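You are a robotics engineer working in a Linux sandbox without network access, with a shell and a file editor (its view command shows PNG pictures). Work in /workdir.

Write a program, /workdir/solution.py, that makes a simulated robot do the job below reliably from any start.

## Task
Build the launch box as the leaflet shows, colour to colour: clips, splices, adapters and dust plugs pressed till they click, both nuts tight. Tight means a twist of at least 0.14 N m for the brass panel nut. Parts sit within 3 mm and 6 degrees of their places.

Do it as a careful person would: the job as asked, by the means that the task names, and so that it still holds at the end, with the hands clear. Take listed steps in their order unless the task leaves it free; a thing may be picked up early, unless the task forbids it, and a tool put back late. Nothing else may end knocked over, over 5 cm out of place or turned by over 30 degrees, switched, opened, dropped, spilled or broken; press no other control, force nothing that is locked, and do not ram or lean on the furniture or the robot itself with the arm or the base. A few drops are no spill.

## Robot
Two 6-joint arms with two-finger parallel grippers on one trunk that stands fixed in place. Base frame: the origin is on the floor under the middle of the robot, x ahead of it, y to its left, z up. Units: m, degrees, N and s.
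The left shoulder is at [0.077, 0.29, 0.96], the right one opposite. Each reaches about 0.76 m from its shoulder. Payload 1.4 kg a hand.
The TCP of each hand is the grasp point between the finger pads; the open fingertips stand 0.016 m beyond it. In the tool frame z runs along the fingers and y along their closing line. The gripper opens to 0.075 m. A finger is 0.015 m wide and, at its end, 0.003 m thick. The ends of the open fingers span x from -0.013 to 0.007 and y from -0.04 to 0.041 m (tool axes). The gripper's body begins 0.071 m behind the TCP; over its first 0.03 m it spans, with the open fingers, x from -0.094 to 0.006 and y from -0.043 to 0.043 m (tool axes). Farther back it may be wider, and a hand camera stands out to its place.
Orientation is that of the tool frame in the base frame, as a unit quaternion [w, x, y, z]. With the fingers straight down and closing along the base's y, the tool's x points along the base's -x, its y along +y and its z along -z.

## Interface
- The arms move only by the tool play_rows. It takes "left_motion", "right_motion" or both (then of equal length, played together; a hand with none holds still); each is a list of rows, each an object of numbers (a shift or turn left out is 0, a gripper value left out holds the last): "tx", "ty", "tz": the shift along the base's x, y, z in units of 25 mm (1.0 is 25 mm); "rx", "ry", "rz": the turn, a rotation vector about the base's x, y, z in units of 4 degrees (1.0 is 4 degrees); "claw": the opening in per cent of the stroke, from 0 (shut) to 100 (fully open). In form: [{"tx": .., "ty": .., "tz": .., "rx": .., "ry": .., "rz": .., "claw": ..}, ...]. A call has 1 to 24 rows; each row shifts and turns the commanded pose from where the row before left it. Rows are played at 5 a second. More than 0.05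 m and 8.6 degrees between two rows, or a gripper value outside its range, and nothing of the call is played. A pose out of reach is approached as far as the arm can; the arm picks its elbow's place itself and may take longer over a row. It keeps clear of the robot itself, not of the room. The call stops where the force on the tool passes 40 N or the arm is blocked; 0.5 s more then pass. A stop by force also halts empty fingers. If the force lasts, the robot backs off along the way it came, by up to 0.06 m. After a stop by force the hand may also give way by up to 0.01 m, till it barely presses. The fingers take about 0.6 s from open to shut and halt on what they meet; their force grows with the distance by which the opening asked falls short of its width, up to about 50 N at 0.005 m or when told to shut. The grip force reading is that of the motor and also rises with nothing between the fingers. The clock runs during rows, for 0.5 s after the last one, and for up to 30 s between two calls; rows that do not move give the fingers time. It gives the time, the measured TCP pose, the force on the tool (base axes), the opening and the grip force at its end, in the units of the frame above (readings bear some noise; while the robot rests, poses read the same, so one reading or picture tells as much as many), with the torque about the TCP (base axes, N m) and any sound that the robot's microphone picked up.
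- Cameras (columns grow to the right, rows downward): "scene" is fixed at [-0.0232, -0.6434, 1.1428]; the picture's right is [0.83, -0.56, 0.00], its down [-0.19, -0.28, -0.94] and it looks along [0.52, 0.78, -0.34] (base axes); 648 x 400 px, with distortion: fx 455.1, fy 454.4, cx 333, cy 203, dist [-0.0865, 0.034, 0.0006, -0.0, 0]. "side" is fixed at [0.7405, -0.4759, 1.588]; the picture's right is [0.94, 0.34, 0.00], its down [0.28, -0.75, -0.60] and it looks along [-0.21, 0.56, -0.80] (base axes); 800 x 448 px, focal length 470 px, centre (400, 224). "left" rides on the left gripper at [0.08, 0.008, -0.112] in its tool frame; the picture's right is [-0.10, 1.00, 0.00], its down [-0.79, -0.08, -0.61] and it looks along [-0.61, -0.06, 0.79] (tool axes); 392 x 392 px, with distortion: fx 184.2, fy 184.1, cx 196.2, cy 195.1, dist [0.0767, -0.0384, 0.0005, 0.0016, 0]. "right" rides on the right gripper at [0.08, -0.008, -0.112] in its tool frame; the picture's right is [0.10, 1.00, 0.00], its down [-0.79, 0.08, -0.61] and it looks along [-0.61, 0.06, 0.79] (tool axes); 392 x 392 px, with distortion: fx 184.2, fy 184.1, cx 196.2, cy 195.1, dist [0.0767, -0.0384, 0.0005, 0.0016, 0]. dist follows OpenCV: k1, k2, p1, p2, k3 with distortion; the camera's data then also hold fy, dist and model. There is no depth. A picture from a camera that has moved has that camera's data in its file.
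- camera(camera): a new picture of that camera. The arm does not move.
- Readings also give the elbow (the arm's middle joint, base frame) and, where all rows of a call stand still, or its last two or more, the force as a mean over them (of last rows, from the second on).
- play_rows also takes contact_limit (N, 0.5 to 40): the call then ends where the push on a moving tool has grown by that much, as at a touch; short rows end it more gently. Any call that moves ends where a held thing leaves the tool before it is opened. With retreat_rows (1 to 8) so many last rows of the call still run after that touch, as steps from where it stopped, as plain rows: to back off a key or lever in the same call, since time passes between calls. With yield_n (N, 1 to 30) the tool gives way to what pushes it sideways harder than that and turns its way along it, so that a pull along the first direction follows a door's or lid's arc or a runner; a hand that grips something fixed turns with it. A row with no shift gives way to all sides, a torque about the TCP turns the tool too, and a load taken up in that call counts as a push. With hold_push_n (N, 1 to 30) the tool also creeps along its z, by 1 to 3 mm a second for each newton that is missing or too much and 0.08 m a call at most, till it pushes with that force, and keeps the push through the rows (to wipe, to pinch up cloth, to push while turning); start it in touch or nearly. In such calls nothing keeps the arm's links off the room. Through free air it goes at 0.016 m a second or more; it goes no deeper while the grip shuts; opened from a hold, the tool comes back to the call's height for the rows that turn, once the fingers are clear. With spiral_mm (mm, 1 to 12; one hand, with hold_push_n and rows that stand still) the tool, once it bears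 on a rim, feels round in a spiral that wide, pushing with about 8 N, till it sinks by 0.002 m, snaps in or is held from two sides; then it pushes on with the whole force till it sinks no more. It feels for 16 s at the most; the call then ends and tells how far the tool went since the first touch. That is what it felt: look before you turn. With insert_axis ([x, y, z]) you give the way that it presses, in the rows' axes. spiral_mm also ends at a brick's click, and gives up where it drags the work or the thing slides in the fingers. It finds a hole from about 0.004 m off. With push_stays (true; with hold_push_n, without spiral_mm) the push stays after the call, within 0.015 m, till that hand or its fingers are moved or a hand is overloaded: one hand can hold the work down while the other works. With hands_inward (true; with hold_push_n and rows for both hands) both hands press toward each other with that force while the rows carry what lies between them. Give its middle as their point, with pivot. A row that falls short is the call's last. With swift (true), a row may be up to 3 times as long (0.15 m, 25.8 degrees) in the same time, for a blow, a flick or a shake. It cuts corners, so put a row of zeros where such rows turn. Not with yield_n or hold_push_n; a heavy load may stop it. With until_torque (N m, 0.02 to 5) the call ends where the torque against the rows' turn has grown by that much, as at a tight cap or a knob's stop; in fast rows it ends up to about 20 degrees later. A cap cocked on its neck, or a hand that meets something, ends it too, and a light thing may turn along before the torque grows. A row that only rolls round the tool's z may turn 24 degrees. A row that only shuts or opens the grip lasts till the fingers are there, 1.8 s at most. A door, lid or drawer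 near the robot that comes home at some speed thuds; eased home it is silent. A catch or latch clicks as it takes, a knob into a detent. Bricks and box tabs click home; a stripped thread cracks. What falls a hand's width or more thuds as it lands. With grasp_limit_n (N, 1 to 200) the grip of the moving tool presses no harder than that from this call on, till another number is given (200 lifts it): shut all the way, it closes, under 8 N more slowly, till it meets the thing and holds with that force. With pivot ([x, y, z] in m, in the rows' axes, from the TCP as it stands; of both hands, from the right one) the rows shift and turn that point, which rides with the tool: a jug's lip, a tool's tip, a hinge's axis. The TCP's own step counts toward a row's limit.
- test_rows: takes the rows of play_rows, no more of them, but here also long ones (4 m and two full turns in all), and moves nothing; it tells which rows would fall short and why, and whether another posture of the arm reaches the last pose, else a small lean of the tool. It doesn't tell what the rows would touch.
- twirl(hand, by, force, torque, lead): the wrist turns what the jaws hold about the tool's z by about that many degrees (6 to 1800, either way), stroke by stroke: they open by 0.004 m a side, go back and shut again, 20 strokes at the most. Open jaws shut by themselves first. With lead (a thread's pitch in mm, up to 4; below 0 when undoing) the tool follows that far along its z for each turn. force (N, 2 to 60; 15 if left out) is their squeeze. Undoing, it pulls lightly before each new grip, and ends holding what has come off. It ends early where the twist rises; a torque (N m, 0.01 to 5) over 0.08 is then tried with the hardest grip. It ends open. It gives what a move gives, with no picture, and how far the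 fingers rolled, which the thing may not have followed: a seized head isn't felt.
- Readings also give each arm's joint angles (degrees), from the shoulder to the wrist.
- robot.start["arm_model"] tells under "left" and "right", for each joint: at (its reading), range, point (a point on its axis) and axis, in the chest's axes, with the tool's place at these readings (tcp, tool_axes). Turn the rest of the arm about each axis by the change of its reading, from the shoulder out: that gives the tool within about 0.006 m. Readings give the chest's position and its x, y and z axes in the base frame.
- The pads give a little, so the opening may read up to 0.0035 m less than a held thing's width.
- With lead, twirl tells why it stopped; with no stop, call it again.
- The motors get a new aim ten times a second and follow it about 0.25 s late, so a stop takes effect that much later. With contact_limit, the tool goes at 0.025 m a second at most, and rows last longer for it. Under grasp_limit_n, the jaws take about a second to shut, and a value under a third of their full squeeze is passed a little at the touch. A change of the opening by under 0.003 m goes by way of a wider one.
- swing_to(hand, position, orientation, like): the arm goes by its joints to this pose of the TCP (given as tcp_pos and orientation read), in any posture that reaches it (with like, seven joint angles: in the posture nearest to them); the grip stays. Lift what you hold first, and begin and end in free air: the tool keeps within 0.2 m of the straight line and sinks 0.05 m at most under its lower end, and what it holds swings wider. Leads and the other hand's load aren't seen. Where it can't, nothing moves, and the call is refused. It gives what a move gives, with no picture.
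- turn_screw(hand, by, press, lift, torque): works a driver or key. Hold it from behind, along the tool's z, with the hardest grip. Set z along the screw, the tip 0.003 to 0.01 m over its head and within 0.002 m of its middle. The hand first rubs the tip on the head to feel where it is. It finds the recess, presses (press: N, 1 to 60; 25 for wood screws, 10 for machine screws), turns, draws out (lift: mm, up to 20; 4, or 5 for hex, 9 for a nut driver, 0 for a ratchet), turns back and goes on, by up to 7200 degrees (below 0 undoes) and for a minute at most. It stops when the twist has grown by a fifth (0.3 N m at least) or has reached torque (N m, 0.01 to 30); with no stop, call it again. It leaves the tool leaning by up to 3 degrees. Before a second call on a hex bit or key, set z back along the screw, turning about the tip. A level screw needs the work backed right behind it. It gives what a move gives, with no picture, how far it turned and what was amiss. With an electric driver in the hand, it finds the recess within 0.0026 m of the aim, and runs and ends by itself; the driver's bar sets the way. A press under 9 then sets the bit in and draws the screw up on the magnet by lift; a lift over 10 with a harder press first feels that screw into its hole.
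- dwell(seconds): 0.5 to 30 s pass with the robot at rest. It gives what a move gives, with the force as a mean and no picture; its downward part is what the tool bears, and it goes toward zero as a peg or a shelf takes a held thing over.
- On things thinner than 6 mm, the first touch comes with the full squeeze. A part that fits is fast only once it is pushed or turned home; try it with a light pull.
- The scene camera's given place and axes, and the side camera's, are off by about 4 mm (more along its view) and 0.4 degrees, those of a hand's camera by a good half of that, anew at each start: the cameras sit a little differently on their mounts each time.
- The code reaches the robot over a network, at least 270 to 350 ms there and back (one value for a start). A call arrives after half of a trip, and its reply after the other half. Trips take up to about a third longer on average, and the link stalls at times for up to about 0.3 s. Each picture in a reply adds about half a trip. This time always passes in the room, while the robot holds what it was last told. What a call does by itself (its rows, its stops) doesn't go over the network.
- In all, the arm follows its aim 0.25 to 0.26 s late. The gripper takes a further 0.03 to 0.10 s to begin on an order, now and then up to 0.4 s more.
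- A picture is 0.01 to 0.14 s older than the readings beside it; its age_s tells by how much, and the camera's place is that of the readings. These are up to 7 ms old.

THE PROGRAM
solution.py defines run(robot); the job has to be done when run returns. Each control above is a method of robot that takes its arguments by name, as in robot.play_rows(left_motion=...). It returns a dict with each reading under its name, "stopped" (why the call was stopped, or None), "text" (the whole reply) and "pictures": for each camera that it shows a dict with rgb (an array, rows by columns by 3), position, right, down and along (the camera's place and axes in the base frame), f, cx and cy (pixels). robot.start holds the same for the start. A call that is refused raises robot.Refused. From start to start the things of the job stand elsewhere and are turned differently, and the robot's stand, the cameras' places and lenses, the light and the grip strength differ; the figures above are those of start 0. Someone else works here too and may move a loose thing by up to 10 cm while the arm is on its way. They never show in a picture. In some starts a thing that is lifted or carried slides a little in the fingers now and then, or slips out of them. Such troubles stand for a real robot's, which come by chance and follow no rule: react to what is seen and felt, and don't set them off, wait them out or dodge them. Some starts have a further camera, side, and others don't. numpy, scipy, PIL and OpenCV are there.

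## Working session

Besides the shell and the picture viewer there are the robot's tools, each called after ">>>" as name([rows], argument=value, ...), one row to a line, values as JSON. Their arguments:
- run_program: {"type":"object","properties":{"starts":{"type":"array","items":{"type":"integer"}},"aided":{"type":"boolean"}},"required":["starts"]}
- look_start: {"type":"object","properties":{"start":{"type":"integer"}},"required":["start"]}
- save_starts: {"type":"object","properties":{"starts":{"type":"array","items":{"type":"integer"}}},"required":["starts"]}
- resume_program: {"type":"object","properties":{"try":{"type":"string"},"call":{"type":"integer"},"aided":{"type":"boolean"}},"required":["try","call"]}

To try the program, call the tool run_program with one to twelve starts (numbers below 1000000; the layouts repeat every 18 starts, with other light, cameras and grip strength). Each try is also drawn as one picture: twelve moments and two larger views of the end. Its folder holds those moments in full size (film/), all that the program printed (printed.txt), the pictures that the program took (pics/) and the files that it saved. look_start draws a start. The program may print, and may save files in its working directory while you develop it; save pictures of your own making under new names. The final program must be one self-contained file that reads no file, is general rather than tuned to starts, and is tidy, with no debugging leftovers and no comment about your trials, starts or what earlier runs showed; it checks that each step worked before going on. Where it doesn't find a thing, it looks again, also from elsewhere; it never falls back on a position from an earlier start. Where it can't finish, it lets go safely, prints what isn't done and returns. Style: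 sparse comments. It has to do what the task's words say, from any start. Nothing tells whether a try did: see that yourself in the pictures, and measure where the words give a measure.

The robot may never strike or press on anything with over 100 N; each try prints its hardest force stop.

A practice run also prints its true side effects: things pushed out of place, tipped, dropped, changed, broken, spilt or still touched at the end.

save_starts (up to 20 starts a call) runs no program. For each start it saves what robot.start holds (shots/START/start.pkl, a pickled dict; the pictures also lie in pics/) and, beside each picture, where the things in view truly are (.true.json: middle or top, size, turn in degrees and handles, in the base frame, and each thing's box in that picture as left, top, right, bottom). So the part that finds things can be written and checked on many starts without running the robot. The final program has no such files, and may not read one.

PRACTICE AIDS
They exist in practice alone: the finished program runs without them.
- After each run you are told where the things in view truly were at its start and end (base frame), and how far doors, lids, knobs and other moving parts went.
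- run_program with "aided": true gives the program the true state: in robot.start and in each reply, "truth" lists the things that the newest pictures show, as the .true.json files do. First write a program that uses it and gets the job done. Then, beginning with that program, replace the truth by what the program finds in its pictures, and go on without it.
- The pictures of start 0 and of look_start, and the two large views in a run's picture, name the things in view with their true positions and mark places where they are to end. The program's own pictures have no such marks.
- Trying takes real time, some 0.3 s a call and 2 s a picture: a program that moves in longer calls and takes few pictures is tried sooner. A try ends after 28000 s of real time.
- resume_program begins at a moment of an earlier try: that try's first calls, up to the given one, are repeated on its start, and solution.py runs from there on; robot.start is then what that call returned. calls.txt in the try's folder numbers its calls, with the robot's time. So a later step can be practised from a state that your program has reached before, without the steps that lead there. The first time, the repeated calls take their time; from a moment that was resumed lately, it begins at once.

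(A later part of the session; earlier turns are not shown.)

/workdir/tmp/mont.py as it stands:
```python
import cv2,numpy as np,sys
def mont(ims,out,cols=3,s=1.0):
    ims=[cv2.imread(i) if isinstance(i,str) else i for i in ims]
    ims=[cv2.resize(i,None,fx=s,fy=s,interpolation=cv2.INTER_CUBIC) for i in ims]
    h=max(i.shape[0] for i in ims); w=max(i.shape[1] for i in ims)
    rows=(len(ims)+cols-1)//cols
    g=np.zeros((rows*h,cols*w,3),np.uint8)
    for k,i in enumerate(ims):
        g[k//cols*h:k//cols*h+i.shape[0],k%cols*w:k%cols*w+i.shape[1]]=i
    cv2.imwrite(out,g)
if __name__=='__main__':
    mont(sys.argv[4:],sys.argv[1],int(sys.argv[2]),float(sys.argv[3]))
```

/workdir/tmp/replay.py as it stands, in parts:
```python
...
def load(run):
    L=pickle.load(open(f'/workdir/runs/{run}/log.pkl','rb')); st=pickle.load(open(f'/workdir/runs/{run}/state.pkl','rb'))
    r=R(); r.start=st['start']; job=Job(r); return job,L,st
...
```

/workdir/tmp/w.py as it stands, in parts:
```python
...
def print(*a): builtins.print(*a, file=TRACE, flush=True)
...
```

>>> run_program(starts=[212,213,214,215,216,217])

```text
start 212: the program ran to its end; ended at 1970 s after 1326 calls; force stops 0; side effects: none; picture: runs/040_start212/film.png
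truly, at the start (base frame, m): launch case middle [0.549, 0.153, 0.769], turned -90.0 degrees; yellow launch spool middle [0.428, 0.45, 0.753], turned -3.0 degrees; orange launch spool middle [0.371, 0.336, 0.753], turned -88.0 degrees; port panel middle [0.594, 0.452, 0.754], turned -52.0 degrees; hub clip middle [0.425, 0.219, 0.746], turned 79.0 degrees; hub clip middle [0.343, 0.076, 0.746], turned 23.0 degrees; mechanical splice middle [0.52, -0.017, 0.749], turned -98.0 degrees; mechanical splice middle [0.688, 0.028, 0.743], turned 44.0 degrees; brass panel nut middle [0.439, -0.047, 0.749], turned 94.0 degrees; brass panel nut middle [0.474, -0.16, 0.749], turned 66.0 degrees; blue panel adapter middle [0.438, 0.007, 0.753], turned 15.0 degrees; blue dust plug middle [0.374, 0.03, 0.75], turned 95.0 degrees; green panel adapter middle [0.396, -0.039, 0.753], turned 93.0 degrees; green dust plug middle [0.708, 0.203, 0.75], turned -10.0 degrees; beige panel adapter middle [0.42, -0.103, 0.753], turned 125.0 degrees; beige dust plug middle [0.639, 0.017, 0.75], turned 51.0 degrees
truly, at the end (base frame, m): launch case middle [0.465, 0.243, 0.769], turned -100.0 degrees; yellow launch spool middle [0.497, 0.284, 0.757], turned 33.0 degrees; orange launch spool middle [0.481, 0.193, 0.757], turned 0.0 degrees; port panel middle [0.465, 0.243, 0.804], turned -100.0 degrees; hub clip middle [0.496, 0.284, 0.777], turned 14.0 degrees; hub clip middle [0.481, 0.193, 0.777], turned -27.0 degrees; mechanical splice middle [0.435, 0.284, 0.76], turned 81.0 degrees; mechanical splice middle [0.423, 0.213, 0.76], turned -100.0 degrees; brass panel nut middle [0.466, 0.332, 0.802], turned -46.0 degrees; brass panel nut middle [0.436, 0.158, 0.802], turned -124.0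 degrees; blue panel adapter middle [0.437, 0.302, 0.794], turned 80.0 degrees; blue dust plug middle [0.437, 0.302, 0.81], turned -99.0 degrees; green panel adapter middle [0.431, 0.267, 0.794], turned -100.0 degrees; green dust plug middle [0.431, 0.267, 0.81], turned 80.0 degrees; beige panel adapter middle [0.425, 0.232, 0.794], turned 81.0 degrees; beige dust plug middle [0.425, 0.232, 0.81], turned 80.0 degrees
Trying again: the nut is not where it was.

start 213: the program ran to its end; ended at 824 s after 546 calls; force stops 0; side effects: none; picture: runs/040_start213/film.png
truly, at the start (base frame, m): launch case middle [0.505, 0.21, 0.769], turned -90.0 degrees; yellow launch spool middle [0.364, 0.502, 0.753], turned 94.0 degrees; orange launch spool middle [0.427, 0.421, 0.753], turned -104.0 degrees; port panel middle [0.583, 0.519, 0.754], turned 86.0 degrees; hub clip middle [0.612, 0.353, 0.746], turned 66.0 degrees; hub clip middle [0.628, 0.209, 0.746], turned 122.0 degrees; mechanical splice middle [0.319, 0.253, 0.743], turned -99.0 degrees; mechanical splice middle [0.402, 0.301, 0.743], turned 118.0 degrees; brass panel nut middle [0.663, -0.111, 0.749], turned 24.0 degrees; brass panel nut middle [0.611, 0.102, 0.749], turned -66.0 degrees; blue panel adapter middle [0.394, -0.157, 0.753], turned -127.0 degrees; blue dust plug middle [0.618, 0.295, 0.75], turned 28.0 degrees; green panel adapter middle [0.37, 0.232, 0.753], turned -18.0 degrees; green dust plug middle [0.372, -0.055, 0.75], turned 126.0 degrees; beige panel adapter middle [0.5, -0.031, 0.759], turned 1.0 degrees; beige dust plug middle [0.567, 0.368, 0.75], turned -141.0 degrees
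truly, at the end (base frame, m): launch case middle [0.467, 0.276, 0.769], turned -76.0 degrees; yellow launch spool middle [0.479, 0.327, 0.757], turned 79.0 degrees; orange launch spool middle [0.469, 0.349, 0.796], turned -160.0 degrees; port panel middle [0.583, 0.519, 0.754], turned 86.0 degrees; hub clip middle [0.612, 0.353, 0.746], turned 66.0 degrees; hub clip middle [0.628, 0.209, 0.746], turned 122.0 degrees; mechanical splice middle [0.319, 0.253, 0.743], turned -99.0 degrees; mechanical splice middle [0.346, 0.585, 0.744], turned 165.0 degrees; brass panel nut middle [0.663, -0.111, 0.749], turned 24.0 degrees; brass panel nut middle [0.611, 0.102, 0.749], turned -66.0 degrees; blue panel adapter middle [0.394, -0.157, 0.753], turned -127.0 degrees; blue dust plug middle [0.618, 0.295, 0.75], turned 28.0 degrees; green panel adapter middle [0.37, 0.232, 0.753], turned -18.0 degrees; green dust plug middle [0.372, -0.055, 0.75], turned 126.0 degrees; beige panel adapter middle [0.5, -0.031, 0.759], turned 1.0 degrees; beige dust plug middle [0.567, 0.368, 0.75], turned -141.0 degrees
Trying again: the left arm stopped: stopped in row 20 (left hand): the held thing left the tool; the commanded pose is now the measured one.
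Trying again: the spool is not where it was.
Trying again: the fingers have missed the spool.
Trying again: the spool is not where it was.
Trying again: the spool is not where it was.
Trying again: the fingers have missed the spool.
Trying again: the left arm stopped: stopped in row 4 (left hand): the held thing left the tool; the commanded pose is now the measured one.
Trying again: the spool is not where it was.
Trying again: the left arm stopped: stopped in row 4 (left hand): the held thing left the tool; the commanded pose is now the measured one.
Trying again: the spool is not where it was.
Trying again: the spool is not where it was.
Giving up: the spool is not where it was.
Not done: orange spool, clip on the yellow spool, clip on the orange spool, splice 1, splice 2, panel, nut 1, nut 2, blue adapter, green adapter, beige adapter, teal adapter, blue dust plug, green dust plug, beige dust plug, teal dust plug

start 214: the program ran to its end; ended at 2024 s after 1281 calls; force stops 0; side effects: none; picture: runs/040_start214/film.png
truly, at the start (base frame, m): launch case middle [0.631, 0.036, 0.769], turned -78.0 degrees; yellow launch spool middle [0.436, 0.132, 0.753], turned 2.0 degrees; orange launch spool middle [0.419, 0.431, 0.753], turned -77.0 degrees; port panel middle [0.615, 0.263, 0.754], turned -171.0 degrees; hub clip middle [0.381, 0.228, 0.746], turned -62.0 degrees; hub clip middle [0.464, 0.067, 0.746], turned -34.0 degrees; mechanical splice middle [0.511, 0.125, 0.743], turned 129.0 degrees; mechanical splice middle [0.635, -0.173, 0.743], turned 109.0 degrees; brass panel nut middle [0.73, -0.178, 0.749], turned 74.0 degrees; brass panel nut middle [0.487, -0.025, 0.749], turned -9.0 degrees; blue panel adapter middle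 [0.432, -0.078, 0.753], turned 59.0 degrees; blue dust plug middle [0.58, -0.322, 0.75], turned 77.0 degrees; green panel adapter middle [0.414, -0.145, 0.753], turned 40.0 degrees; green dust plug middle [0.414, 0.071, 0.75], turned 79.0 degrees; beige panel adapter middle [0.547, -0.345, 0.753], turned 67.0 degrees; beige dust plug middle [0.374, -0.223, 0.75], turned -96.0 degrees
truly, at the end (base frame, m): launch case middle [0.454, 0.432, 0.769], turned -76.0 degrees; yellow launch spool middle [0.465, 0.483, 0.757], turned 119.0 degrees; orange launch spool middle [0.488, 0.394, 0.757], turned 83.0 degrees; port panel middle [0.453, 0.432, 0.804], turned -76.0 degrees; hub clip middle [0.465, 0.483, 0.777], turned 46.0 degrees; hub clip middle [0.488, 0.394, 0.777], turned 30.0 degrees; mechanical splice middle [0.41, 0.458, 0.76], turned -76.0 degrees; mechanical splice middle [0.428, 0.389, 0.76], turned 104.0 degrees; brass panel nut middle [0.462, 0.344, 0.802], turned -75.0 degrees; brass panel nut middle [0.418, 0.514, 0.802], turned -122.0 degrees; blue panel adapter middle [0.403, 0.475, 0.794], turned 105.0 degrees; blue dust plug middle [0.403, 0.475, 0.81], turned -75.0 degrees; green panel adapter middle [0.412, 0.44, 0.794], turned 104.0 degrees; green dust plug middle [0.412, 0.44, 0.81], turned -76.0 degrees; beige panel adapter middle [0.421, 0.405, 0.794], turned 103.0 degrees; beige dust plug middle [0.421, 0.405, 0.81], turned 104.0 degrees

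start 215: the program ran to its end; ended at 2067 s after 1324 calls; force stops 0; side effects: none; picture: runs/040_start215/film.png
truly, at the start (base frame, m): launch case middle [0.515, -0.038, 0.769], turned -90.0 degrees; yellow launch spool middle [0.36, 0.109, 0.753], turned -115.0 degrees; orange launch spool middle [0.386, -0.017, 0.753], turned 63.0 degrees; port panel middle [0.515, 0.288, 0.754], turned 45.0 degrees; hub clip middle [0.318, -0.006, 0.746], turned 97.0 degrees; hub clip middle [0.485, 0.125, 0.746], turned -111.0 degrees; mechanical splice middle [0.623, -0.038, 0.743], turned -35.0 degrees; mechanical splice middle [0.411, -0.326, 0.743], turned -47.0 degrees; brass panel nut middle [0.628, -0.187, 0.749], turned -143.0 degrees; brass panel nut middle [0.636, -0.247, 0.749], turned -84.0 degrees; blue panel adapter middle [0.492, -0.332, 0.759], turned 86.0 degrees; blue dust plug middle [0.389, -0.17, 0.75], turned 43.0 degrees; green panel adapter middle [0.492, -0.282, 0.759], turned 165.0 degrees; green dust plug middle [0.578, -0.377, 0.75], turned 69.0 degrees; beige panel adapter middle [0.425, -0.176, 0.753], turned 11.0 degrees; beige dust plug middle [0.371, -0.414, 0.75], turned -82.0 degrees
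truly, at the end (base frame, m): launch case middle [0.447, 0.419, 0.769], turned -72.0 degrees; yellow launch spool middle [0.457, 0.47, 0.757], turned 52.0 degrees; orange launch spool middle [0.485, 0.383, 0.757], turned -138.0 degrees; port panel middle [0.447, 0.42, 0.804], turned -73.0 degrees; hub clip middle [0.484, 0.383, 0.777], turned 160.0 degrees; hub clip middle [0.456, 0.471, 0.777], turned 104.0 degrees; mechanical splice middle [0.424, 0.374, 0.76], turned 107.0 degrees; mechanical splice middle [0.402, 0.443, 0.76], turned 107.0 degrees; brass panel nut middle [0.407, 0.499, 0.802], turned 78.0 degrees; brass panel nut middle [0.461, 0.331, 0.802], turned 155.0 degrees; blue panel adapter middle [0.394, 0.46, 0.794], turned -73.0 degrees; blue dust plug middle [0.394, 0.46, 0.81], turned -73.0 degrees; green panel adapter middle [0.405, 0.426, 0.794], turned 107.0 degrees; green dust plug middle [0.405, 0.426, 0.81], turned 107.0 degrees; beige panel adapter middle [0.416, 0.392, 0.794], turned 107.0 degrees; beige dust plug middle [0.416, 0.392, 0.81], turned -73.0 degrees
Trying again: the clip is not where it was.

start 216: the program ran to its end; ended at 2044 s after 1312 calls; force stops 0; side effects: none; picture: runs/040_start216/film.png
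truly, at the start (base frame, m): launch case middle [0.587, 0.083, 0.769], turned -80.0 degrees; yellow launch spool middle [0.39, 0.32, 0.753], turned 154.0 degrees; orange launch spool middle [0.405, 0.473, 0.753], turned -49.0 degrees; port panel middle [0.585, 0.349, 0.754], turned -135.0 degrees; hub clip middle [0.38, 0.238, 0.746], turned 68.0 degrees; hub clip middle [0.39, 0.155, 0.746], turned -101.0 degrees; mechanical splice middle [0.399, -0.186, 0.743], turned 56.0 degrees; mechanical splice middle [0.444, 0.084, 0.743], turned 27.0 degrees; brass panel nut middle [0.469, -0.077, 0.749], turned -30.0 degrees; brass panel nut middle [0.392, -0.131, 0.749], turned -114.0 degrees; blue panel adapter middle [0.708, -0.075, 0.753], turned 51.0 degrees; blue dust plug middle [0.393, 0.051, 0.75], turned -171.0 degrees; green panel adapter middle [0.471, 0.137, 0.753], turned 31.0 degrees; green dust plug middle [0.417, -0.323, 0.75], turned 64.0 degrees; beige panel adapter middle [0.7, 0.007, 0.753], turned 86.0 degrees; beige dust plug middle [0.655, -0.247, 0.75], turned 67.0 degrees
truly, at the end (base frame, m): launch case middle [0.431, 0.492, 0.769], turned -89.0 degrees; yellow launch spool middle [0.454, 0.539, 0.757], turned -87.0 degrees; orange launch spool middle [0.456, 0.447, 0.757], turned -105.0 degrees; port panel middle [0.431, 0.492, 0.804], turned -89.0 degrees; hub clip middle [0.454, 0.539, 0.777], turned -168.0 degrees; hub clip middle [0.456, 0.447, 0.777], turned -149.0 degrees; mechanical splice middle [0.396, 0.456, 0.76], turned 91.0 degrees; mechanical splice middle [0.394, 0.528, 0.76], turned 91.0 degrees; brass panel nut middle [0.419, 0.404, 0.802], turned 138.0 degrees; brass panel nut middle [0.415, 0.58, 0.802], turned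 -22.0 degrees; blue panel adapter middle [0.392, 0.545, 0.794], turned -89.0 degrees; blue dust plug middle [0.392, 0.545, 0.81], turned -89.0 degrees; green panel adapter middle [0.393, 0.509, 0.794], turned 91.0 degrees; green dust plug middle [0.393, 0.509, 0.81], turned -88.0 degrees; beige panel adapter middle [0.394, 0.473, 0.794], turned -89.0 degrees; beige dust plug middle [0.394, 0.473, 0.81], turned -88.0 degrees

start 217: the program ran to its end; ended at 2152 s after 1357 calls; force stops 0; side effects: none; picture: runs/040_start217/film.png
truly, at the start (base frame, m): launch case middle [0.562, 0.121, 0.769], turned 5.0 degrees; yellow launch spool middle [0.547, 0.462, 0.753], turned -111.0 degrees; orange launch spool middle [0.362, 0.275, 0.753], turned -56.0 degrees; port panel middle [0.527, 0.296, 0.754], turned -176.0 degrees; hub clip middle [0.428, 0.423, 0.746], turned 132.0 degrees; hub clip middle [0.41, -0.25, 0.746], turned 173.0 degrees; mechanical splice middle [0.339, -0.022, 0.743], turned -53.0 degrees; mechanical splice middle [0.369, -0.16, 0.743], turned 84.0 degrees; brass panel nut middle [0.406, 0.138, 0.749], turned 123.0 degrees; brass panel nut middle [0.668, -0.099, 0.749], turned -178.0 degrees; blue panel adapter middle [0.593, -0.229, 0.753], turned 48.0 degrees; blue dust plug middle [0.426, -0.163, 0.756], turned 89.0 degrees; green panel adapter middle [0.606, -0.058, 0.753], turned 171.0 degrees; green dust plug middle [0.32, -0.119, 0.75], turned 140.0 degrees; beige panel adapter middle [0.674, -0.018, 0.753], turned -133.0 degrees; beige dust plug middle [0.412, -0.292, 0.75], turned -34.0 degrees
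truly, at the end (base frame, m): launch case middle [0.409, 0.486, 0.769], turned -66.0 degrees; yellow launch spool middle [0.412, 0.538, 0.757], turned -46.0 degrees; orange launch spool middle [0.45, 0.455, 0.757], turned -142.0 degrees; port panel middle [0.409, 0.485, 0.804], turned -66.0 degrees; hub clip middle [0.412, 0.538, 0.777], turned 175.0 degrees; hub clip middle [0.45, 0.454, 0.777], turned 163.0 degrees; mechanical splice middle [0.361, 0.504, 0.76], turned 114.0 degrees; mechanical splice middle [0.391, 0.439, 0.76], turned 113.0 degrees; brass panel nut middle [0.36, 0.561, 0.802], turned -42.0 degrees; brass panel nut middle [0.433, 0.4, 0.802], turned 33.0 degrees; blue panel adapter middle [0.352, 0.519, 0.794], turned 114.0 degrees; blue dust plug middle [0.352, 0.519, 0.81], turned -65.0 degrees; green panel adapter middle [0.367, 0.486, 0.794], turned -66.0 degrees; green dust plug middle [0.367, 0.486, 0.81], turned -67.0 degrees; beige panel adapter middle [0.381, 0.453, 0.794], turned 113.0 degrees; beige dust plug middle [0.381, 0.453, 0.81], turned 115.0 degrees
```

View /workdir/runs/040_start213/film.png

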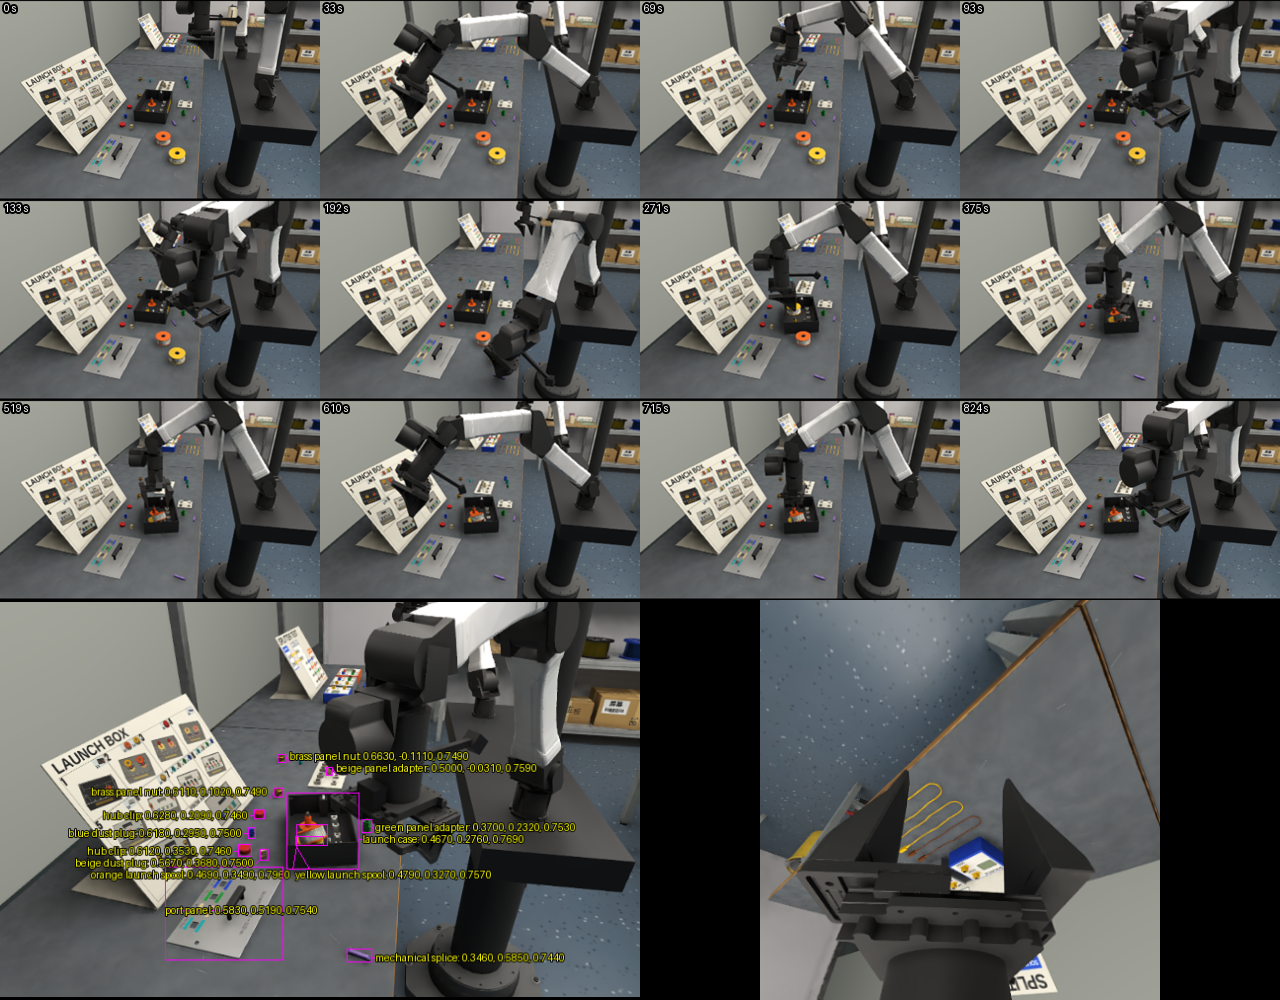

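```bash
cd /workdir; ls runs/040_start213 runs/040_start213/pics | head -20; ls runs/040_start213/pics | wc -l; ls runs/040_start213/pics | tail -5; awk '{print $1,$2,$4}' runs/040_start213/calls.txt | awk '$3=="camera"{n++; printf "%s:%d ", $1, n}' ; echo; cat tmp/t97.py
```

```text
runs/040_start213:
calls.txt
film
film.png
pics
printed.txt
solution.py

runs/040_start213/pics:
000_left.json
000_left.png
000_right.json
000_right.png
000_scene.json
000_scene.png
000_side.json
000_side.png
004_left.json
004_left.png
006_left.json
392
589_left.png
591_left.json
591_left.png
595_left.json
595_left.png
3:1 5:2 7:3 9:4 11:5 13:6 15:7 17:8 19:9 21:10 23:11 25:12 27:13 29:14 31:15 33:16 35:17 37:18 39:19 41:20 43:21 45:22 48:23 50:24 52:25 54:26 56:27 58:28 60:29 62:30 64:31 66:32 68:33 70:34 75:35 77:36 79:37 81:38 83:39 85:40 87:41 89:42 93:43 95:44 97:45 99:46 101:47 103:48 108:49 111:50 121:51 123:52 131:53 134:54 144:55 146:56 148:57 150:58 152:59 154:60 156:61 158:62 160:63 162:64 164:65 170:66 173:67 177:68 182:69 187:70 192:71 194:72 200:73 202:74 204:75 206:76 210:77 216:78 218:79 220:80 222:81 224:82 226:83 228:84 230:85 233:86 238:87 240:88 242:89 244:90 246:91 249:92 262:93 264:94 266:95 268:96 270:97 272:98 274:99 276:100 278:101 280:102 282:103 284:104 286:105 288:106 294:107 296:108 301:109 306:110 308:111 310:112 315:113 317:114 322:115 324:116 329:117 331:118 334:119 336:120 338:121 340:122 343:123 348:124 350:125 352:126 354:127 358:128 363:129 365:130 367:131 369:132 372:133 380:134 385:135 387:136 389:137 391:138 393:139 395:140 397:141 399:142 401:143 403:144 405:145 407:146 411:147 416:148 418:149 420:150 422:151 427:152 429:153 431:154 433:155 435:156 437:157 439:158 444:159 446:160 449:161 451:162 453:163 455:164 457:165 460:166 465:167 470:168 472:169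 474:170 476:171 479:172 484:173 486:174 488:175 490:176 493:177 498:178 506:179 508:180 510:181 512:182 517:183 519:184 521:185 523:186 526:187 531:188 533:189 535:190 537:191 541:192 
import sys,glob,re,json,cv2,numpy as np
from mont import mont
def pics(d): return sorted(glob.glob(d+'/pics/*_left.png'),key=lambda f:int(f.split('/')[-1].split('_')[0]))
def lab(im,t): im=im.copy(); cv2.putText(im,t,(3,14),0,.5,(255,255,255),1); return im
last=[]; inside=[]
for d in sorted(glob.glob('/workdir/runs/%s_*'%sys.argv[1])):
    P=pics(d); last.append(lab(cv2.imread(P[-1])[:300],d[-3:]+' '+P[-1].split('/')[-1]))
    best=None
    for f in P:
        im=cv2.imread(f); h=cv2.cvtColor(im,cv2.COLOR_BGR2HSV)
        red=((h[...,0]<4)|(h[...,0]>172))&(h[...,1]>130)&(h[...,2]>50)
        pur=(h[...,0]>120)&(h[...,0]<145)&(h[...,1]>70)&(h[...,2]>40)
        if red.sum()>400 and pur.sum()>60: best=f
    inside.append(lab(cv2.imread(best)[:300],d[-3:]+' '+best.split('/')[-1]))
mont(last,'a.png',4); mont(inside,'b.png',4)
```

```bash
cd /workdir; sed -n '1,119p;300,$p' src/d_world.py
```

```text
# ---------------------------------------------------------------- what stands where

FREE = np.eye(6)
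CASE, PANEL = Model(case_solids()), Model(panel_solids())
SHUT_CASE = Model(case_solids(), raised(panel_solids(), LEDGE))
SEATED_PANEL = Model(panel_solids(), raised(case_solids(), -LEDGE))
FORM = dict(SHAPE, case=CASE, panel=PANEL)
KINDS = {RED: ['clip'], ORANGE: ['spool'], PURPLE: ['splice'], WARM: ['spool', 'nut', 'adapter', 'plug'],
         GREEN: ['adapter', 'plug'], TEAL: ['adapter', 'plug'], BLUE: ['adapter', 'plug']}
AREA = dict(spool=2500e-6, clip=500e-6, splice=300e-6, nut=470e-6, adapter=400e-6, plug=200e-6)
BRASS_SATURATION = 0.5
TRAY_FLOOR = 6 * MM
UNSTEADY = np.repeat([5 * MM, rad(3)], 3)
CELL = 0.005
CELLS = np.stack(np.meshgrid(np.arange(0.24, 0.88, CELL), np.arange(-0.52, 0.78, CELL), TABLE), -1)[:, :, 0]


class Thing:
    """A part, the case, the panel or a fixture. Its pose is kept relative to the thing or arm that it is on."""

    def __init__(self, kind, hue=None, T=None, form=None):
        self.kind, self.hue, self.local, self.own_form = kind, hue, T, form
        self.on = self.origin = None
        self.blobs, self.failed = [], []
        self.known = self.grounded = False
        self.turned = self.depth = 0.0

    @property
    def form(self):
        return self.own_form or FORM[self.kind]

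    @property
    def held(self):
        return isinstance(self.on, Arm)

    @property
    def T(self):
        return self.local if self.on is None else (self.on.tool if self.held else self.on.T) @ self.local

    @property
    def centre(self):
        return apply(self.T, self.form.middle)

    @property
    def hull(self):
        return apply(self.T, self.form.hull)

    @property
    def lift(self):
        return self.hull[:, 2].min() - TABLE

    @property
    def girth(self):
        return norm((self.hull - self.centre)[:, :2], axis=1).max()

    def spacing(self, X):
        """How far points are from the thing's footprint."""
        if self.kind in SHAPE:
            return norm(X[..., :2] - self.centre[:2], axis=-1) - self.girth
        d = abs(apply(inv(self.T), X)[..., :2]) - self.form.size[:2] / 2
        return norm(np.maximum(d, 0), axis=-1) + np.minimum(d.max(-1), 0)

    def put(self, T):
        if isinstance(self.on, Thing):
            self.on.put(T @ inv(self.local))
        else:
            self.local = inv(self.on.tool) @ T if self.held else T

    def doubt(self, kind):
        """How unlike that kind the part's blobs are."""
        if self.known:
            return 0.0 if kind == self.kind else np.inf
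        area = np.median([b.area(self.centre) for b in self.blobs])
        return 3 * abs(np.log(area / AREA[kind])) + off_colour(self.blobs, kind) + 1 / len(self.blobs)

    def sighted(self, blob, height):
        self.blobs = [b for b in self.blobs if b.whole] + [blob]
        centre = triangulate(self.blobs, height)
        self.local = pose(p=centre - self.form.middle)
        self.kind = min(KINDS[self.hue], key=self.doubt)
        self.local = pose(p=centre - self.form.middle)


def off_colour(blobs, kind):
    brass = np.percentile([b.saturation for b in blobs], 75) > BRASS_SATURATION
    return blobs[0].hue == WARM and kind != 'spool' and brass != (kind == 'nut')


def triangulate(blobs, height, weight=0.03):
    across = [np.eye(3) - np.outer(b.ray, b.ray) for b in blobs]
    return np.linalg.solve(sum(across) + weight * np.outer(UP, UP),
                           sum(A @ b.eye for A, b in zip(across, blobs)) + weight * height * UP)


def rests(kind, leaning):
    """The orientations in which a part can come to rest, each with the turns to try and a handicap."""
    shape, full = SHAPE[kind], rad(np.arange(0, 360, 22.5))
    turns = full[:1] if shape.lathed else full[:8]
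    if leaning:
        slants = [rot_y(rad(a)) @ rot_z(rad(b)) for a in (35, 130) for b in ([0] if shape.lathed else [0, 90])]
        return [(R, full, 1.5) for R in slants] + [(np.eye(3), turns, 1.4)]
    overturned = [(rot_x(np.pi), turns, 1.17 if kind == 'adapter' else 1.35)] if kind != 'spool' else []
    return [(np.eye(3), turns, 1.0)] + [(R, full, 1.09 if kind == 'splice' else 1.15) for R in shape.sides()] + overturned


def fixture(contour):
    """A tray or the leaflet as a box round its outline. Only the leaflet's near side lies on the table."""
    X = CELLS[contour[:, 0, 1], contour[:, 0, 0]]
    leaflet = X[:, 0].max() > 0.8
    if not leaflet:
        # Pale parts beside a tray show as bumps in its outline.
        inside = cv2.drawContours(np.zeros(CELLS.shape[:2], np.uint8), [contour], 0, 1, cv2.FILLED) > 0
        rows, columns = inside.sum(1, keepdims=True), inside.sum(0)
        X = CELLS[inside & (rows > 0.6 * np.median(rows[rows > 0])) & (columns > 0.6 * np.median(columns[columns > 0]))]

    def bulk(R):
        return (X @ R)[:, 0].mean() - (X @ R)[:, 0].min() if leaflet else np.ptp(X @ R, axis=0)[:2].prod()

    R = min((rot_z(a) for a in rad(range(-45, 45))), key=bulk)
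                fits = rig.update(view, frame.kind, M, information)
            if fits:
                frame.put(rig.place(frame.kind))
                view.arm.locate(view)
                taken = True
        return taken

    # ------------------------------------------------------------ the table

    def table_colours(self, view, X):
        """The view's colours at points of the table's plane, masked where it does not show them."""
        uv, away = view.pixel(X), X - view.T[:3, 3]
        view.hidden = view.hand | view.covered([t.hull for t in self.frames], 3)
        shown = view.shows(uv) & (norm(away, axis=-1) < 0.45) & (away @ view.T[:3, 2] > 0.05)
        return np.ma.array(view.sample(uv).clip(0), mask=np.repeat(~shown[..., None], 3, -1))

    def edge(self, views, axis, start, end, span):
        """Where, going outward along an axis, the first long and sharp change of colour lies."""
        steps = np.arange(start, end, np.sign(end - start) * 2 * MM)
        X = steps[:, None, None] * FREE[axis, :3] + np.linspace(*span, 80)[:, None] * FREE[1 - axis, :3] + UP * TABLE
        rgb = np.ma.log(np.ma.concatenate([self.table_colours(view, X) for view in views], 1) + 10)
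        change = abs(rgb[4:] - rgb[:-4]).max(2)
        return steps[4:][np.argmax(np.r_[(np.ma.median(change, 1).filled(1) > 0.11)[:-1], True])]

    def measure(self, views):
        """Finds the table's extent."""
        self.edges = [self.edge(views, 0, 0.42, 0.24, (-0.3, 0.52)), self.edge(views, 1, 0.44, 0.85, (0.37, 0.75)),
                      self.edge(views, 1, -0.25, -0.6, (0.37, 0.75)) + 0.035]

    def chart(self, views):
        """Finds the white things on the table: trays and the leaflet."""
        seen, white = np.zeros((2,) + CELLS.shape[:2])
        for view in views:
            rgb = self.table_colours(view, CELLS)
            shown = ~rgb.mask[..., 0]
            light, saturation = rgb.data[shown].mean(1), hue_saturation(rgb.data[shown] / view.cast)[1]
            seen[shown] += 1
            white[shown] += (saturation < 0.25) & (light > 1.5 * np.percentile(np.r_[light[saturation < 0.2], 100], 35))
        white = cv2.morphologyEx(np.uint8((white > 0.5 * seen) & (self.from_edge(CELLS) > 0)), cv2.MORPH_CLOSE, np.ones((3, 3)))
        self.fixtures = [fixture(contour) for contour in cv2.findContours(white, cv2.RETR_EXTERNAL, cv2.CHAIN_APPROX_NONE)[0]
                         if cv2.contourArea(contour) * CELL ** 2 > 0.002]

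    def from_edge(self, X):
        near, left, right = self.edges
        return np.min([X[..., 0] - near, left - X[..., 1], X[..., 1] - right], axis=0)

    # ------------------------------------------------------------ small parts

    def paint(self, view, hue, but=None):
        """Where this colour shows without there being a loose part."""
        pieces = [p.hull for p in self.on_show() if p.hue == hue and p is not but]
        for frame in self.frames:
            marks = frame.form.paint[:1] if self.shut and frame is self.case else frame.form.paint
            pieces += [apply(frame.T, np.vstack(rings(s))) for s in marks if CLASS[s[3]] == hue]
        return view.covered(pieces, 4)

    def height_for(self, blob):
        """The likely height of a blob's middle."""
        on_panel = self.shut and self.case.spacing(blob.at_height(TABLE + 0.06)) < 0
        return TABLE + (0.06 if on_panel else 0.01)

    def in_print(self, X):
        return any(t.kind == 'leaflet' and t.spacing(X) < -4 * MM for t in self.fixtures)

    def notice(self, view):
        """Adds the loose parts that the view shows and forgets those that it shows to be gone."""
        eye = view.T[:3, 3]
        for hue in HUES:
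            loose, met = [p for p in self.loose if p.hue == hue], []
            paint = self.paint(view, hue)
            for blob in view.blobs(hue, paint):
                part = min(loose, key=lambda p: blob.miss(p.centre) - p.form.radius, default=None)
                if part is None or blob.miss(part.centre) > part.form.radius + 7 * MM:
                    X = blob.at_height(self.height_for(blob))
                    plausible = (self.from_edge(X) > -0.015 and X[0] < 0.8 and norm(X - eye) < 0.42 and not self.in_print(X)
                                 and (90e-6 if blob.whole else 250e-6) < blob.area(X) < 5000e-6
                                 and (hue == PURPLE or blob.slenderness() < 3.5)
                                 and not any(k == hue and blob.miss(Y) < 0.012 for k, Y in self.strays))
                    if not plausible:
                        continue
                    part = Thing(KINDS[hue][0], hue)
                    loose.append(part)
                    self.parts.append(part)
                if part not in met and not part.known and (blob.whole or not part.blobs):
                    part.sighted(blob, self.height_for(blob))
                met.append(part)
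            for part in loose:
                if self.in_print(part.centre) or part not in met and self.surely_gone(view, part, paint):
                    self.parts.remove(part)

    def surely_gone(self, view, part, paint):
        eye, place = view.T[:3, 3], view.covered([part.hull], 2)
        screen = view.covered([t.hull for t in self.things if t.held], 3)
        return (norm(part.centre - eye) < 0.34 and view.shows(view.pixel(part.hull), 6).all() and place.any()
                and not (view.hand | screen | paint | (view.colours > 0))[place].any()
                and self.in_plain_sight(eye, part.centre, 6 * MM))

    def blob_of(self, view, part):
        centre, radius = part.centre, part.form.radius
        near = [b for b in view.blobs(part.hue, self.paint(view, part.hue, part)) if b.miss(centre) < radius + 7 * MM]
        return max(near, key=lambda b: b.angle * np.exp(-(b.miss(centre) / radius) ** 2), default=None)

    def patch(self, view, part, centre, radius):
        eye, screened = view.T[:3, 3], view.fingers.copy()
        if not self.in_plain_sight(eye, centre, radius):
            v, u = np.nonzero(view.covered([centre + radius * np.r_[np.eye(3), -np.eye(3)] * 1.8]))
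            near = self.first_hit(eye, view.rays(np.c_[u, v]) @ view.T[:3, :3].T) < norm(centre - eye) - radius
            screened[v[near], u[near]] = True
        others = [p.hull for p in self.loose if p.hue == part.hue and p is not part]
        others += [t.hull for t in self.fixtures if t.kind == 'leaflet' and part.hue == WARM]
        return Patch(view, part.hue, centre, radius, screened, self.paint(view, part.hue, part) | view.covered(others, 3))

    def identify(self, part, views):
        """Finds a part's kind and pose from two views; False if they show no such part."""
        blobs = [self.blob_of(view, part) for view in views]
        if None in blobs:
            return False
        X = triangulate(blobs, part.centre[2], 0.003)
        if max(b.miss(X) for b in blobs) > 5 * MM:
            return False
        big = np.mean([b.area(X) for b in blobs]) > 1000e-6
        kinds = KINDS[part.hue]
        if part.hue == WARM:
            kinds = ['spool'] if big else kinds[1:]
        patches = [self.patch(view, part, X, max(SHAPE[k].radius for k in kinds) + 3 * MM) for view in views]
        fits, propped = [], any(t is not part and t.spacing(X) < 0.012 for t in self.things)
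        for leaning, kind in itertools.product((False, True), kinds):
            if leaning and (big or not propped or min(f[0] for f in fits) < 0.05):
                break
            shape, freedom = SHAPE[kind], list(range(6)) if leaning else [0, 1, 2, 5]
            for R, turns, handicap in rests(kind, leaning):
                trials = [pose(rot_z(a) @ R, X - rot_z(a) @ R @ shape.middle) for a in turns]
                start = min(trials, key=lambda T: sum(np.sum(p.misfit(shape, T) ** 2) for p in patches))
                for T in [start] + [turned(start, UP * np.pi, X)] * int(kind in ('splice', 'adapter') and abs(R[2, 2]) < 0.2):
                    T, cost = fit_part(shape, patches, T, FREE[freedom], np.repeat([0.01, 0.5], 3)[freedom], 4 + 3 * leaning)
                    swapped = part.origin is not None and abs(T[2, 2]) < 0.5 and T[:3, 2] @ part.T[:3, 2] < -0.7
                    fits.append((cost * handicap * (1 + off_colour(blobs, kind) + 0.15 * swapped), kind, T))
        cost, kind, T = min(fits, key=lambda f: f[0])
        if cost > 0.35:
            return False
        part.kind, part.local, part.known = kind, T, True
        self.ground(part)
        return True

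    def ground(self, part):
        """Sets a part down on the table or on a tray unless something else may bear it."""
        under = [t for t in self.things if t is not part and t.spacing(part.centre) < 3 * MM]
        on_tray = any(t.kind == 'tray' and t.spacing(part.centre) < -6 * MM for t in under)
        floor = TRAY_FLOOR if on_tray and (part.lift > 2 * MM or not part.failed) else 0.0
        part.grounded = part.lift < floor + (2.5 * MM if under else 8 * MM if part.failed else np.inf)
        if part.grounded:
            part.put(shifted(part.T, UP * (floor - part.lift)))

    def correct(self, view, part, turning=True):
        """Refits a standing part; False if it is not there. A grazing view tells its height, not its turn."""
        steep, blob = view.steepness(part.centre), self.blob_of(view, part)
        rise, turns = np.interp(steep, [0.25, 0.6], [0.8, 0.3]), [UP] * int(turning and steep > 0.36)
        return blob is not None and (self.refit(view, part, rise, turns, blob) or steep < 0.45 and blob.miss(part.centre) < 3 * MM)

    def refit(self, view, part, rise, turns, blob=None):
        """Corrects a part's pose across the line of sight; rise weighs height against place. False: no fit."""
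        T, ray = part.T, unit(part.centre - view.T[:3, 3])
        side = unit(np.cross(UP, ray))
        ways = np.array([side, unit(np.cross(ray, side) * [1, 1, rise ** 2])])
        if blob and blob.whole and blob.miss(part.centre) > 4 * MM + 0.1 * part.form.radius:
            steps = np.linalg.solve(np.column_stack([*ways, -blob.ray]), blob.eye - part.centre)
            T = shifted(T, steps[:2] @ ways)
        turns = [a for a in turns if not part.form.lathed or abs(a @ T[:3, 2]) < 0.9]
        freedom = [np.r_[w, 0, 0, 0] for w in ways] + [np.r_[0, 0, 0, a] for a in turns]
        patch = self.patch(view, part, apply(T, part.form.middle), part.form.radius + 4 * MM)
        T, cost = fit_part(part.form, [patch], T, freedom, [0.01] * 2 + [0.2] * len(turns))
        if cost < 0.3:
            part.put(T)
        return cost < 0.3
```

```bash
cd /workdir; cat > tmp/t100.py <<'E'
import sys,glob,cv2
from mont import mont
P=sorted(glob.glob('/workdir/runs/040_start213/pics/*_left.png'),key=lambda f:int(f.split('/')[-1].split('_')[0]))
P=[p for p in P if int(p.split('/')[-1].split('_')[0])>0]
print(len(P))
ids=[int(p.split('/')[-1].split('_')[0]) for p in P]
print(ids[60:])
E
cd tmp; python3 t100.py; sed -n 183,262p ../runs/040_start213/calls.txt | awk '{printf "%s %s %s | ", $1,$2,$4}'
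```

```text
146
[259, 261, 264, 266, 268, 271, 277, 279, 281, 283, 285, 288, 302, 304, 306, 309, 311, 313, 315, 317, 319, 321, 324, 326, 328, 330, 379, 381, 383, 386, 389, 394, 396, 398, 400, 404, 410, 412, 414, 416, 419, 427, 433, 435, 437, 439, 441, 443, 445, 447, 449, 452, 454, 456, 500, 502, 504, 506, 508, 511, 516, 522, 524, 526, 528, 531, 536, 538, 540, 542, 545, 551, 559, 561, 563, 565, 570, 572, 574, 577, 580, 585, 587, 589, 591, 595]
183 281.7 swing_to | 184 282.7 swing_to | 185 283.8 swing_to | 186 284.8 swing_to | 187 285.1 camera | 188 286.3 swing_to | 189 287.3 swing_to | 190 288.4 swing_to | 191 289.4 swing_to | 192 289.7 camera | 193 291.2 dwell | 194 291.5 camera | 195 293.1 play_rows | 196 294.1 swing_to | 197 295.6 play_rows | 198 297.2 play_rows | 199 299.5 play_rows | 200 299.8 camera | 201 302.4 play_rows | 202 302.7 camera | 203 305.2 play_rows | 204 305.5 camera | 205 307.3 play_rows | 206 307.6 camera | 207 308.9 swing_to | 208 309.9 swing_to | 209 312.0 play_rows | 210 312.3 camera | 211 314.1 play_rows | 212 318.9 play_rows | 213 319.9 swing_to | 214 320.9 play_rows | 215 323.2 play_rows | 216 323.5 camera | 217 325.8 play_rows | 218 326.1 camera | 219 328.8 play_rows | 220 329.1 camera | 221 332.7 play_rows | 222 333.0 camera | 223 335.5 play_rows | 224 335.8 camera | 225 338.0 play_rows | 226 338.3 camera | 227 344.1 play_rows | 228 344.4 camera | 229 345.9 dwell | 230 346.2 camera | 231 347.7 play_rows | 232 349.1 play_rows | 233 349.4 camera | 234 350.7 swing_to | 235 351.7 play_rows | 236 353.3 play_rows | 237 355.5 play_rows | 238 355.8 camera | 239 357.7 play_rows | 240 358.0 camera | 241 360.2 play_rows | 242 360.5 camera | 243 362.0 dwell | 244 362.2 camera | 245 367.5 play_rows | 246 367.7 camera | 247 369.2 play_rows | 248 370.6 play_rows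 | 249 370.9 camera | 250 372.1 swing_to | 251 373.1 swing_to | 252 374.1 swing_to | 253 375.1 swing_to | 254 376.1 swing_to | 255 377.1 swing_to | 256 378.1 swing_to | 257 381.2 play_rows | 258 382.2 swing_to | 259 383.4 play_rows | 260 385.1 play_rows | 261 386.9 play_rows | 262 387.2 camera | 
```

```bash
cd /workdir/tmp; cat > t100.py <<'E'
import sys,glob,cv2
from mont import mont
ids=[266,271,277,279,281,283,285,288,302,311,315,319,321,324,326,328,330,383,386,394,396,398,400,404,410,416,427,522,551,595]
def lab(i):
    im=cv2.imread('/workdir/runs/040_start213/pics/%03d_left.png'%i)[:300,30:362].copy(); cv2.putText(im,str(i),(3,16),0,.6,(0,255,255),2); return im
mont([lab(i) for i in ids],'a.png',6,0.8)
E
python3 t100.py; ls ../runs/040_start213/pics | sed 's/_.*//' | uniq | wc -l; python3 -c "
import json;print(json.load(open('/workdir/runs/040_start213/pics/302_left.json')))"
```

```text
193
{'position': [0.4801, 0.2703, 1.0231], 'right': [-0.9911, 0.125, -0.0459], 'down': [0.066, 0.7609, 0.6455], 'along': [0.1156, 0.6367, -0.7625], 'f': 184.2, 'cx': 196.2, 'cy': 195.1, 'fy': 184.1, 'dist': [0.0767, -0.0384, 0.0005, 0.0016, 0], 'model': 'radial', 'age_s': 0.127}
```

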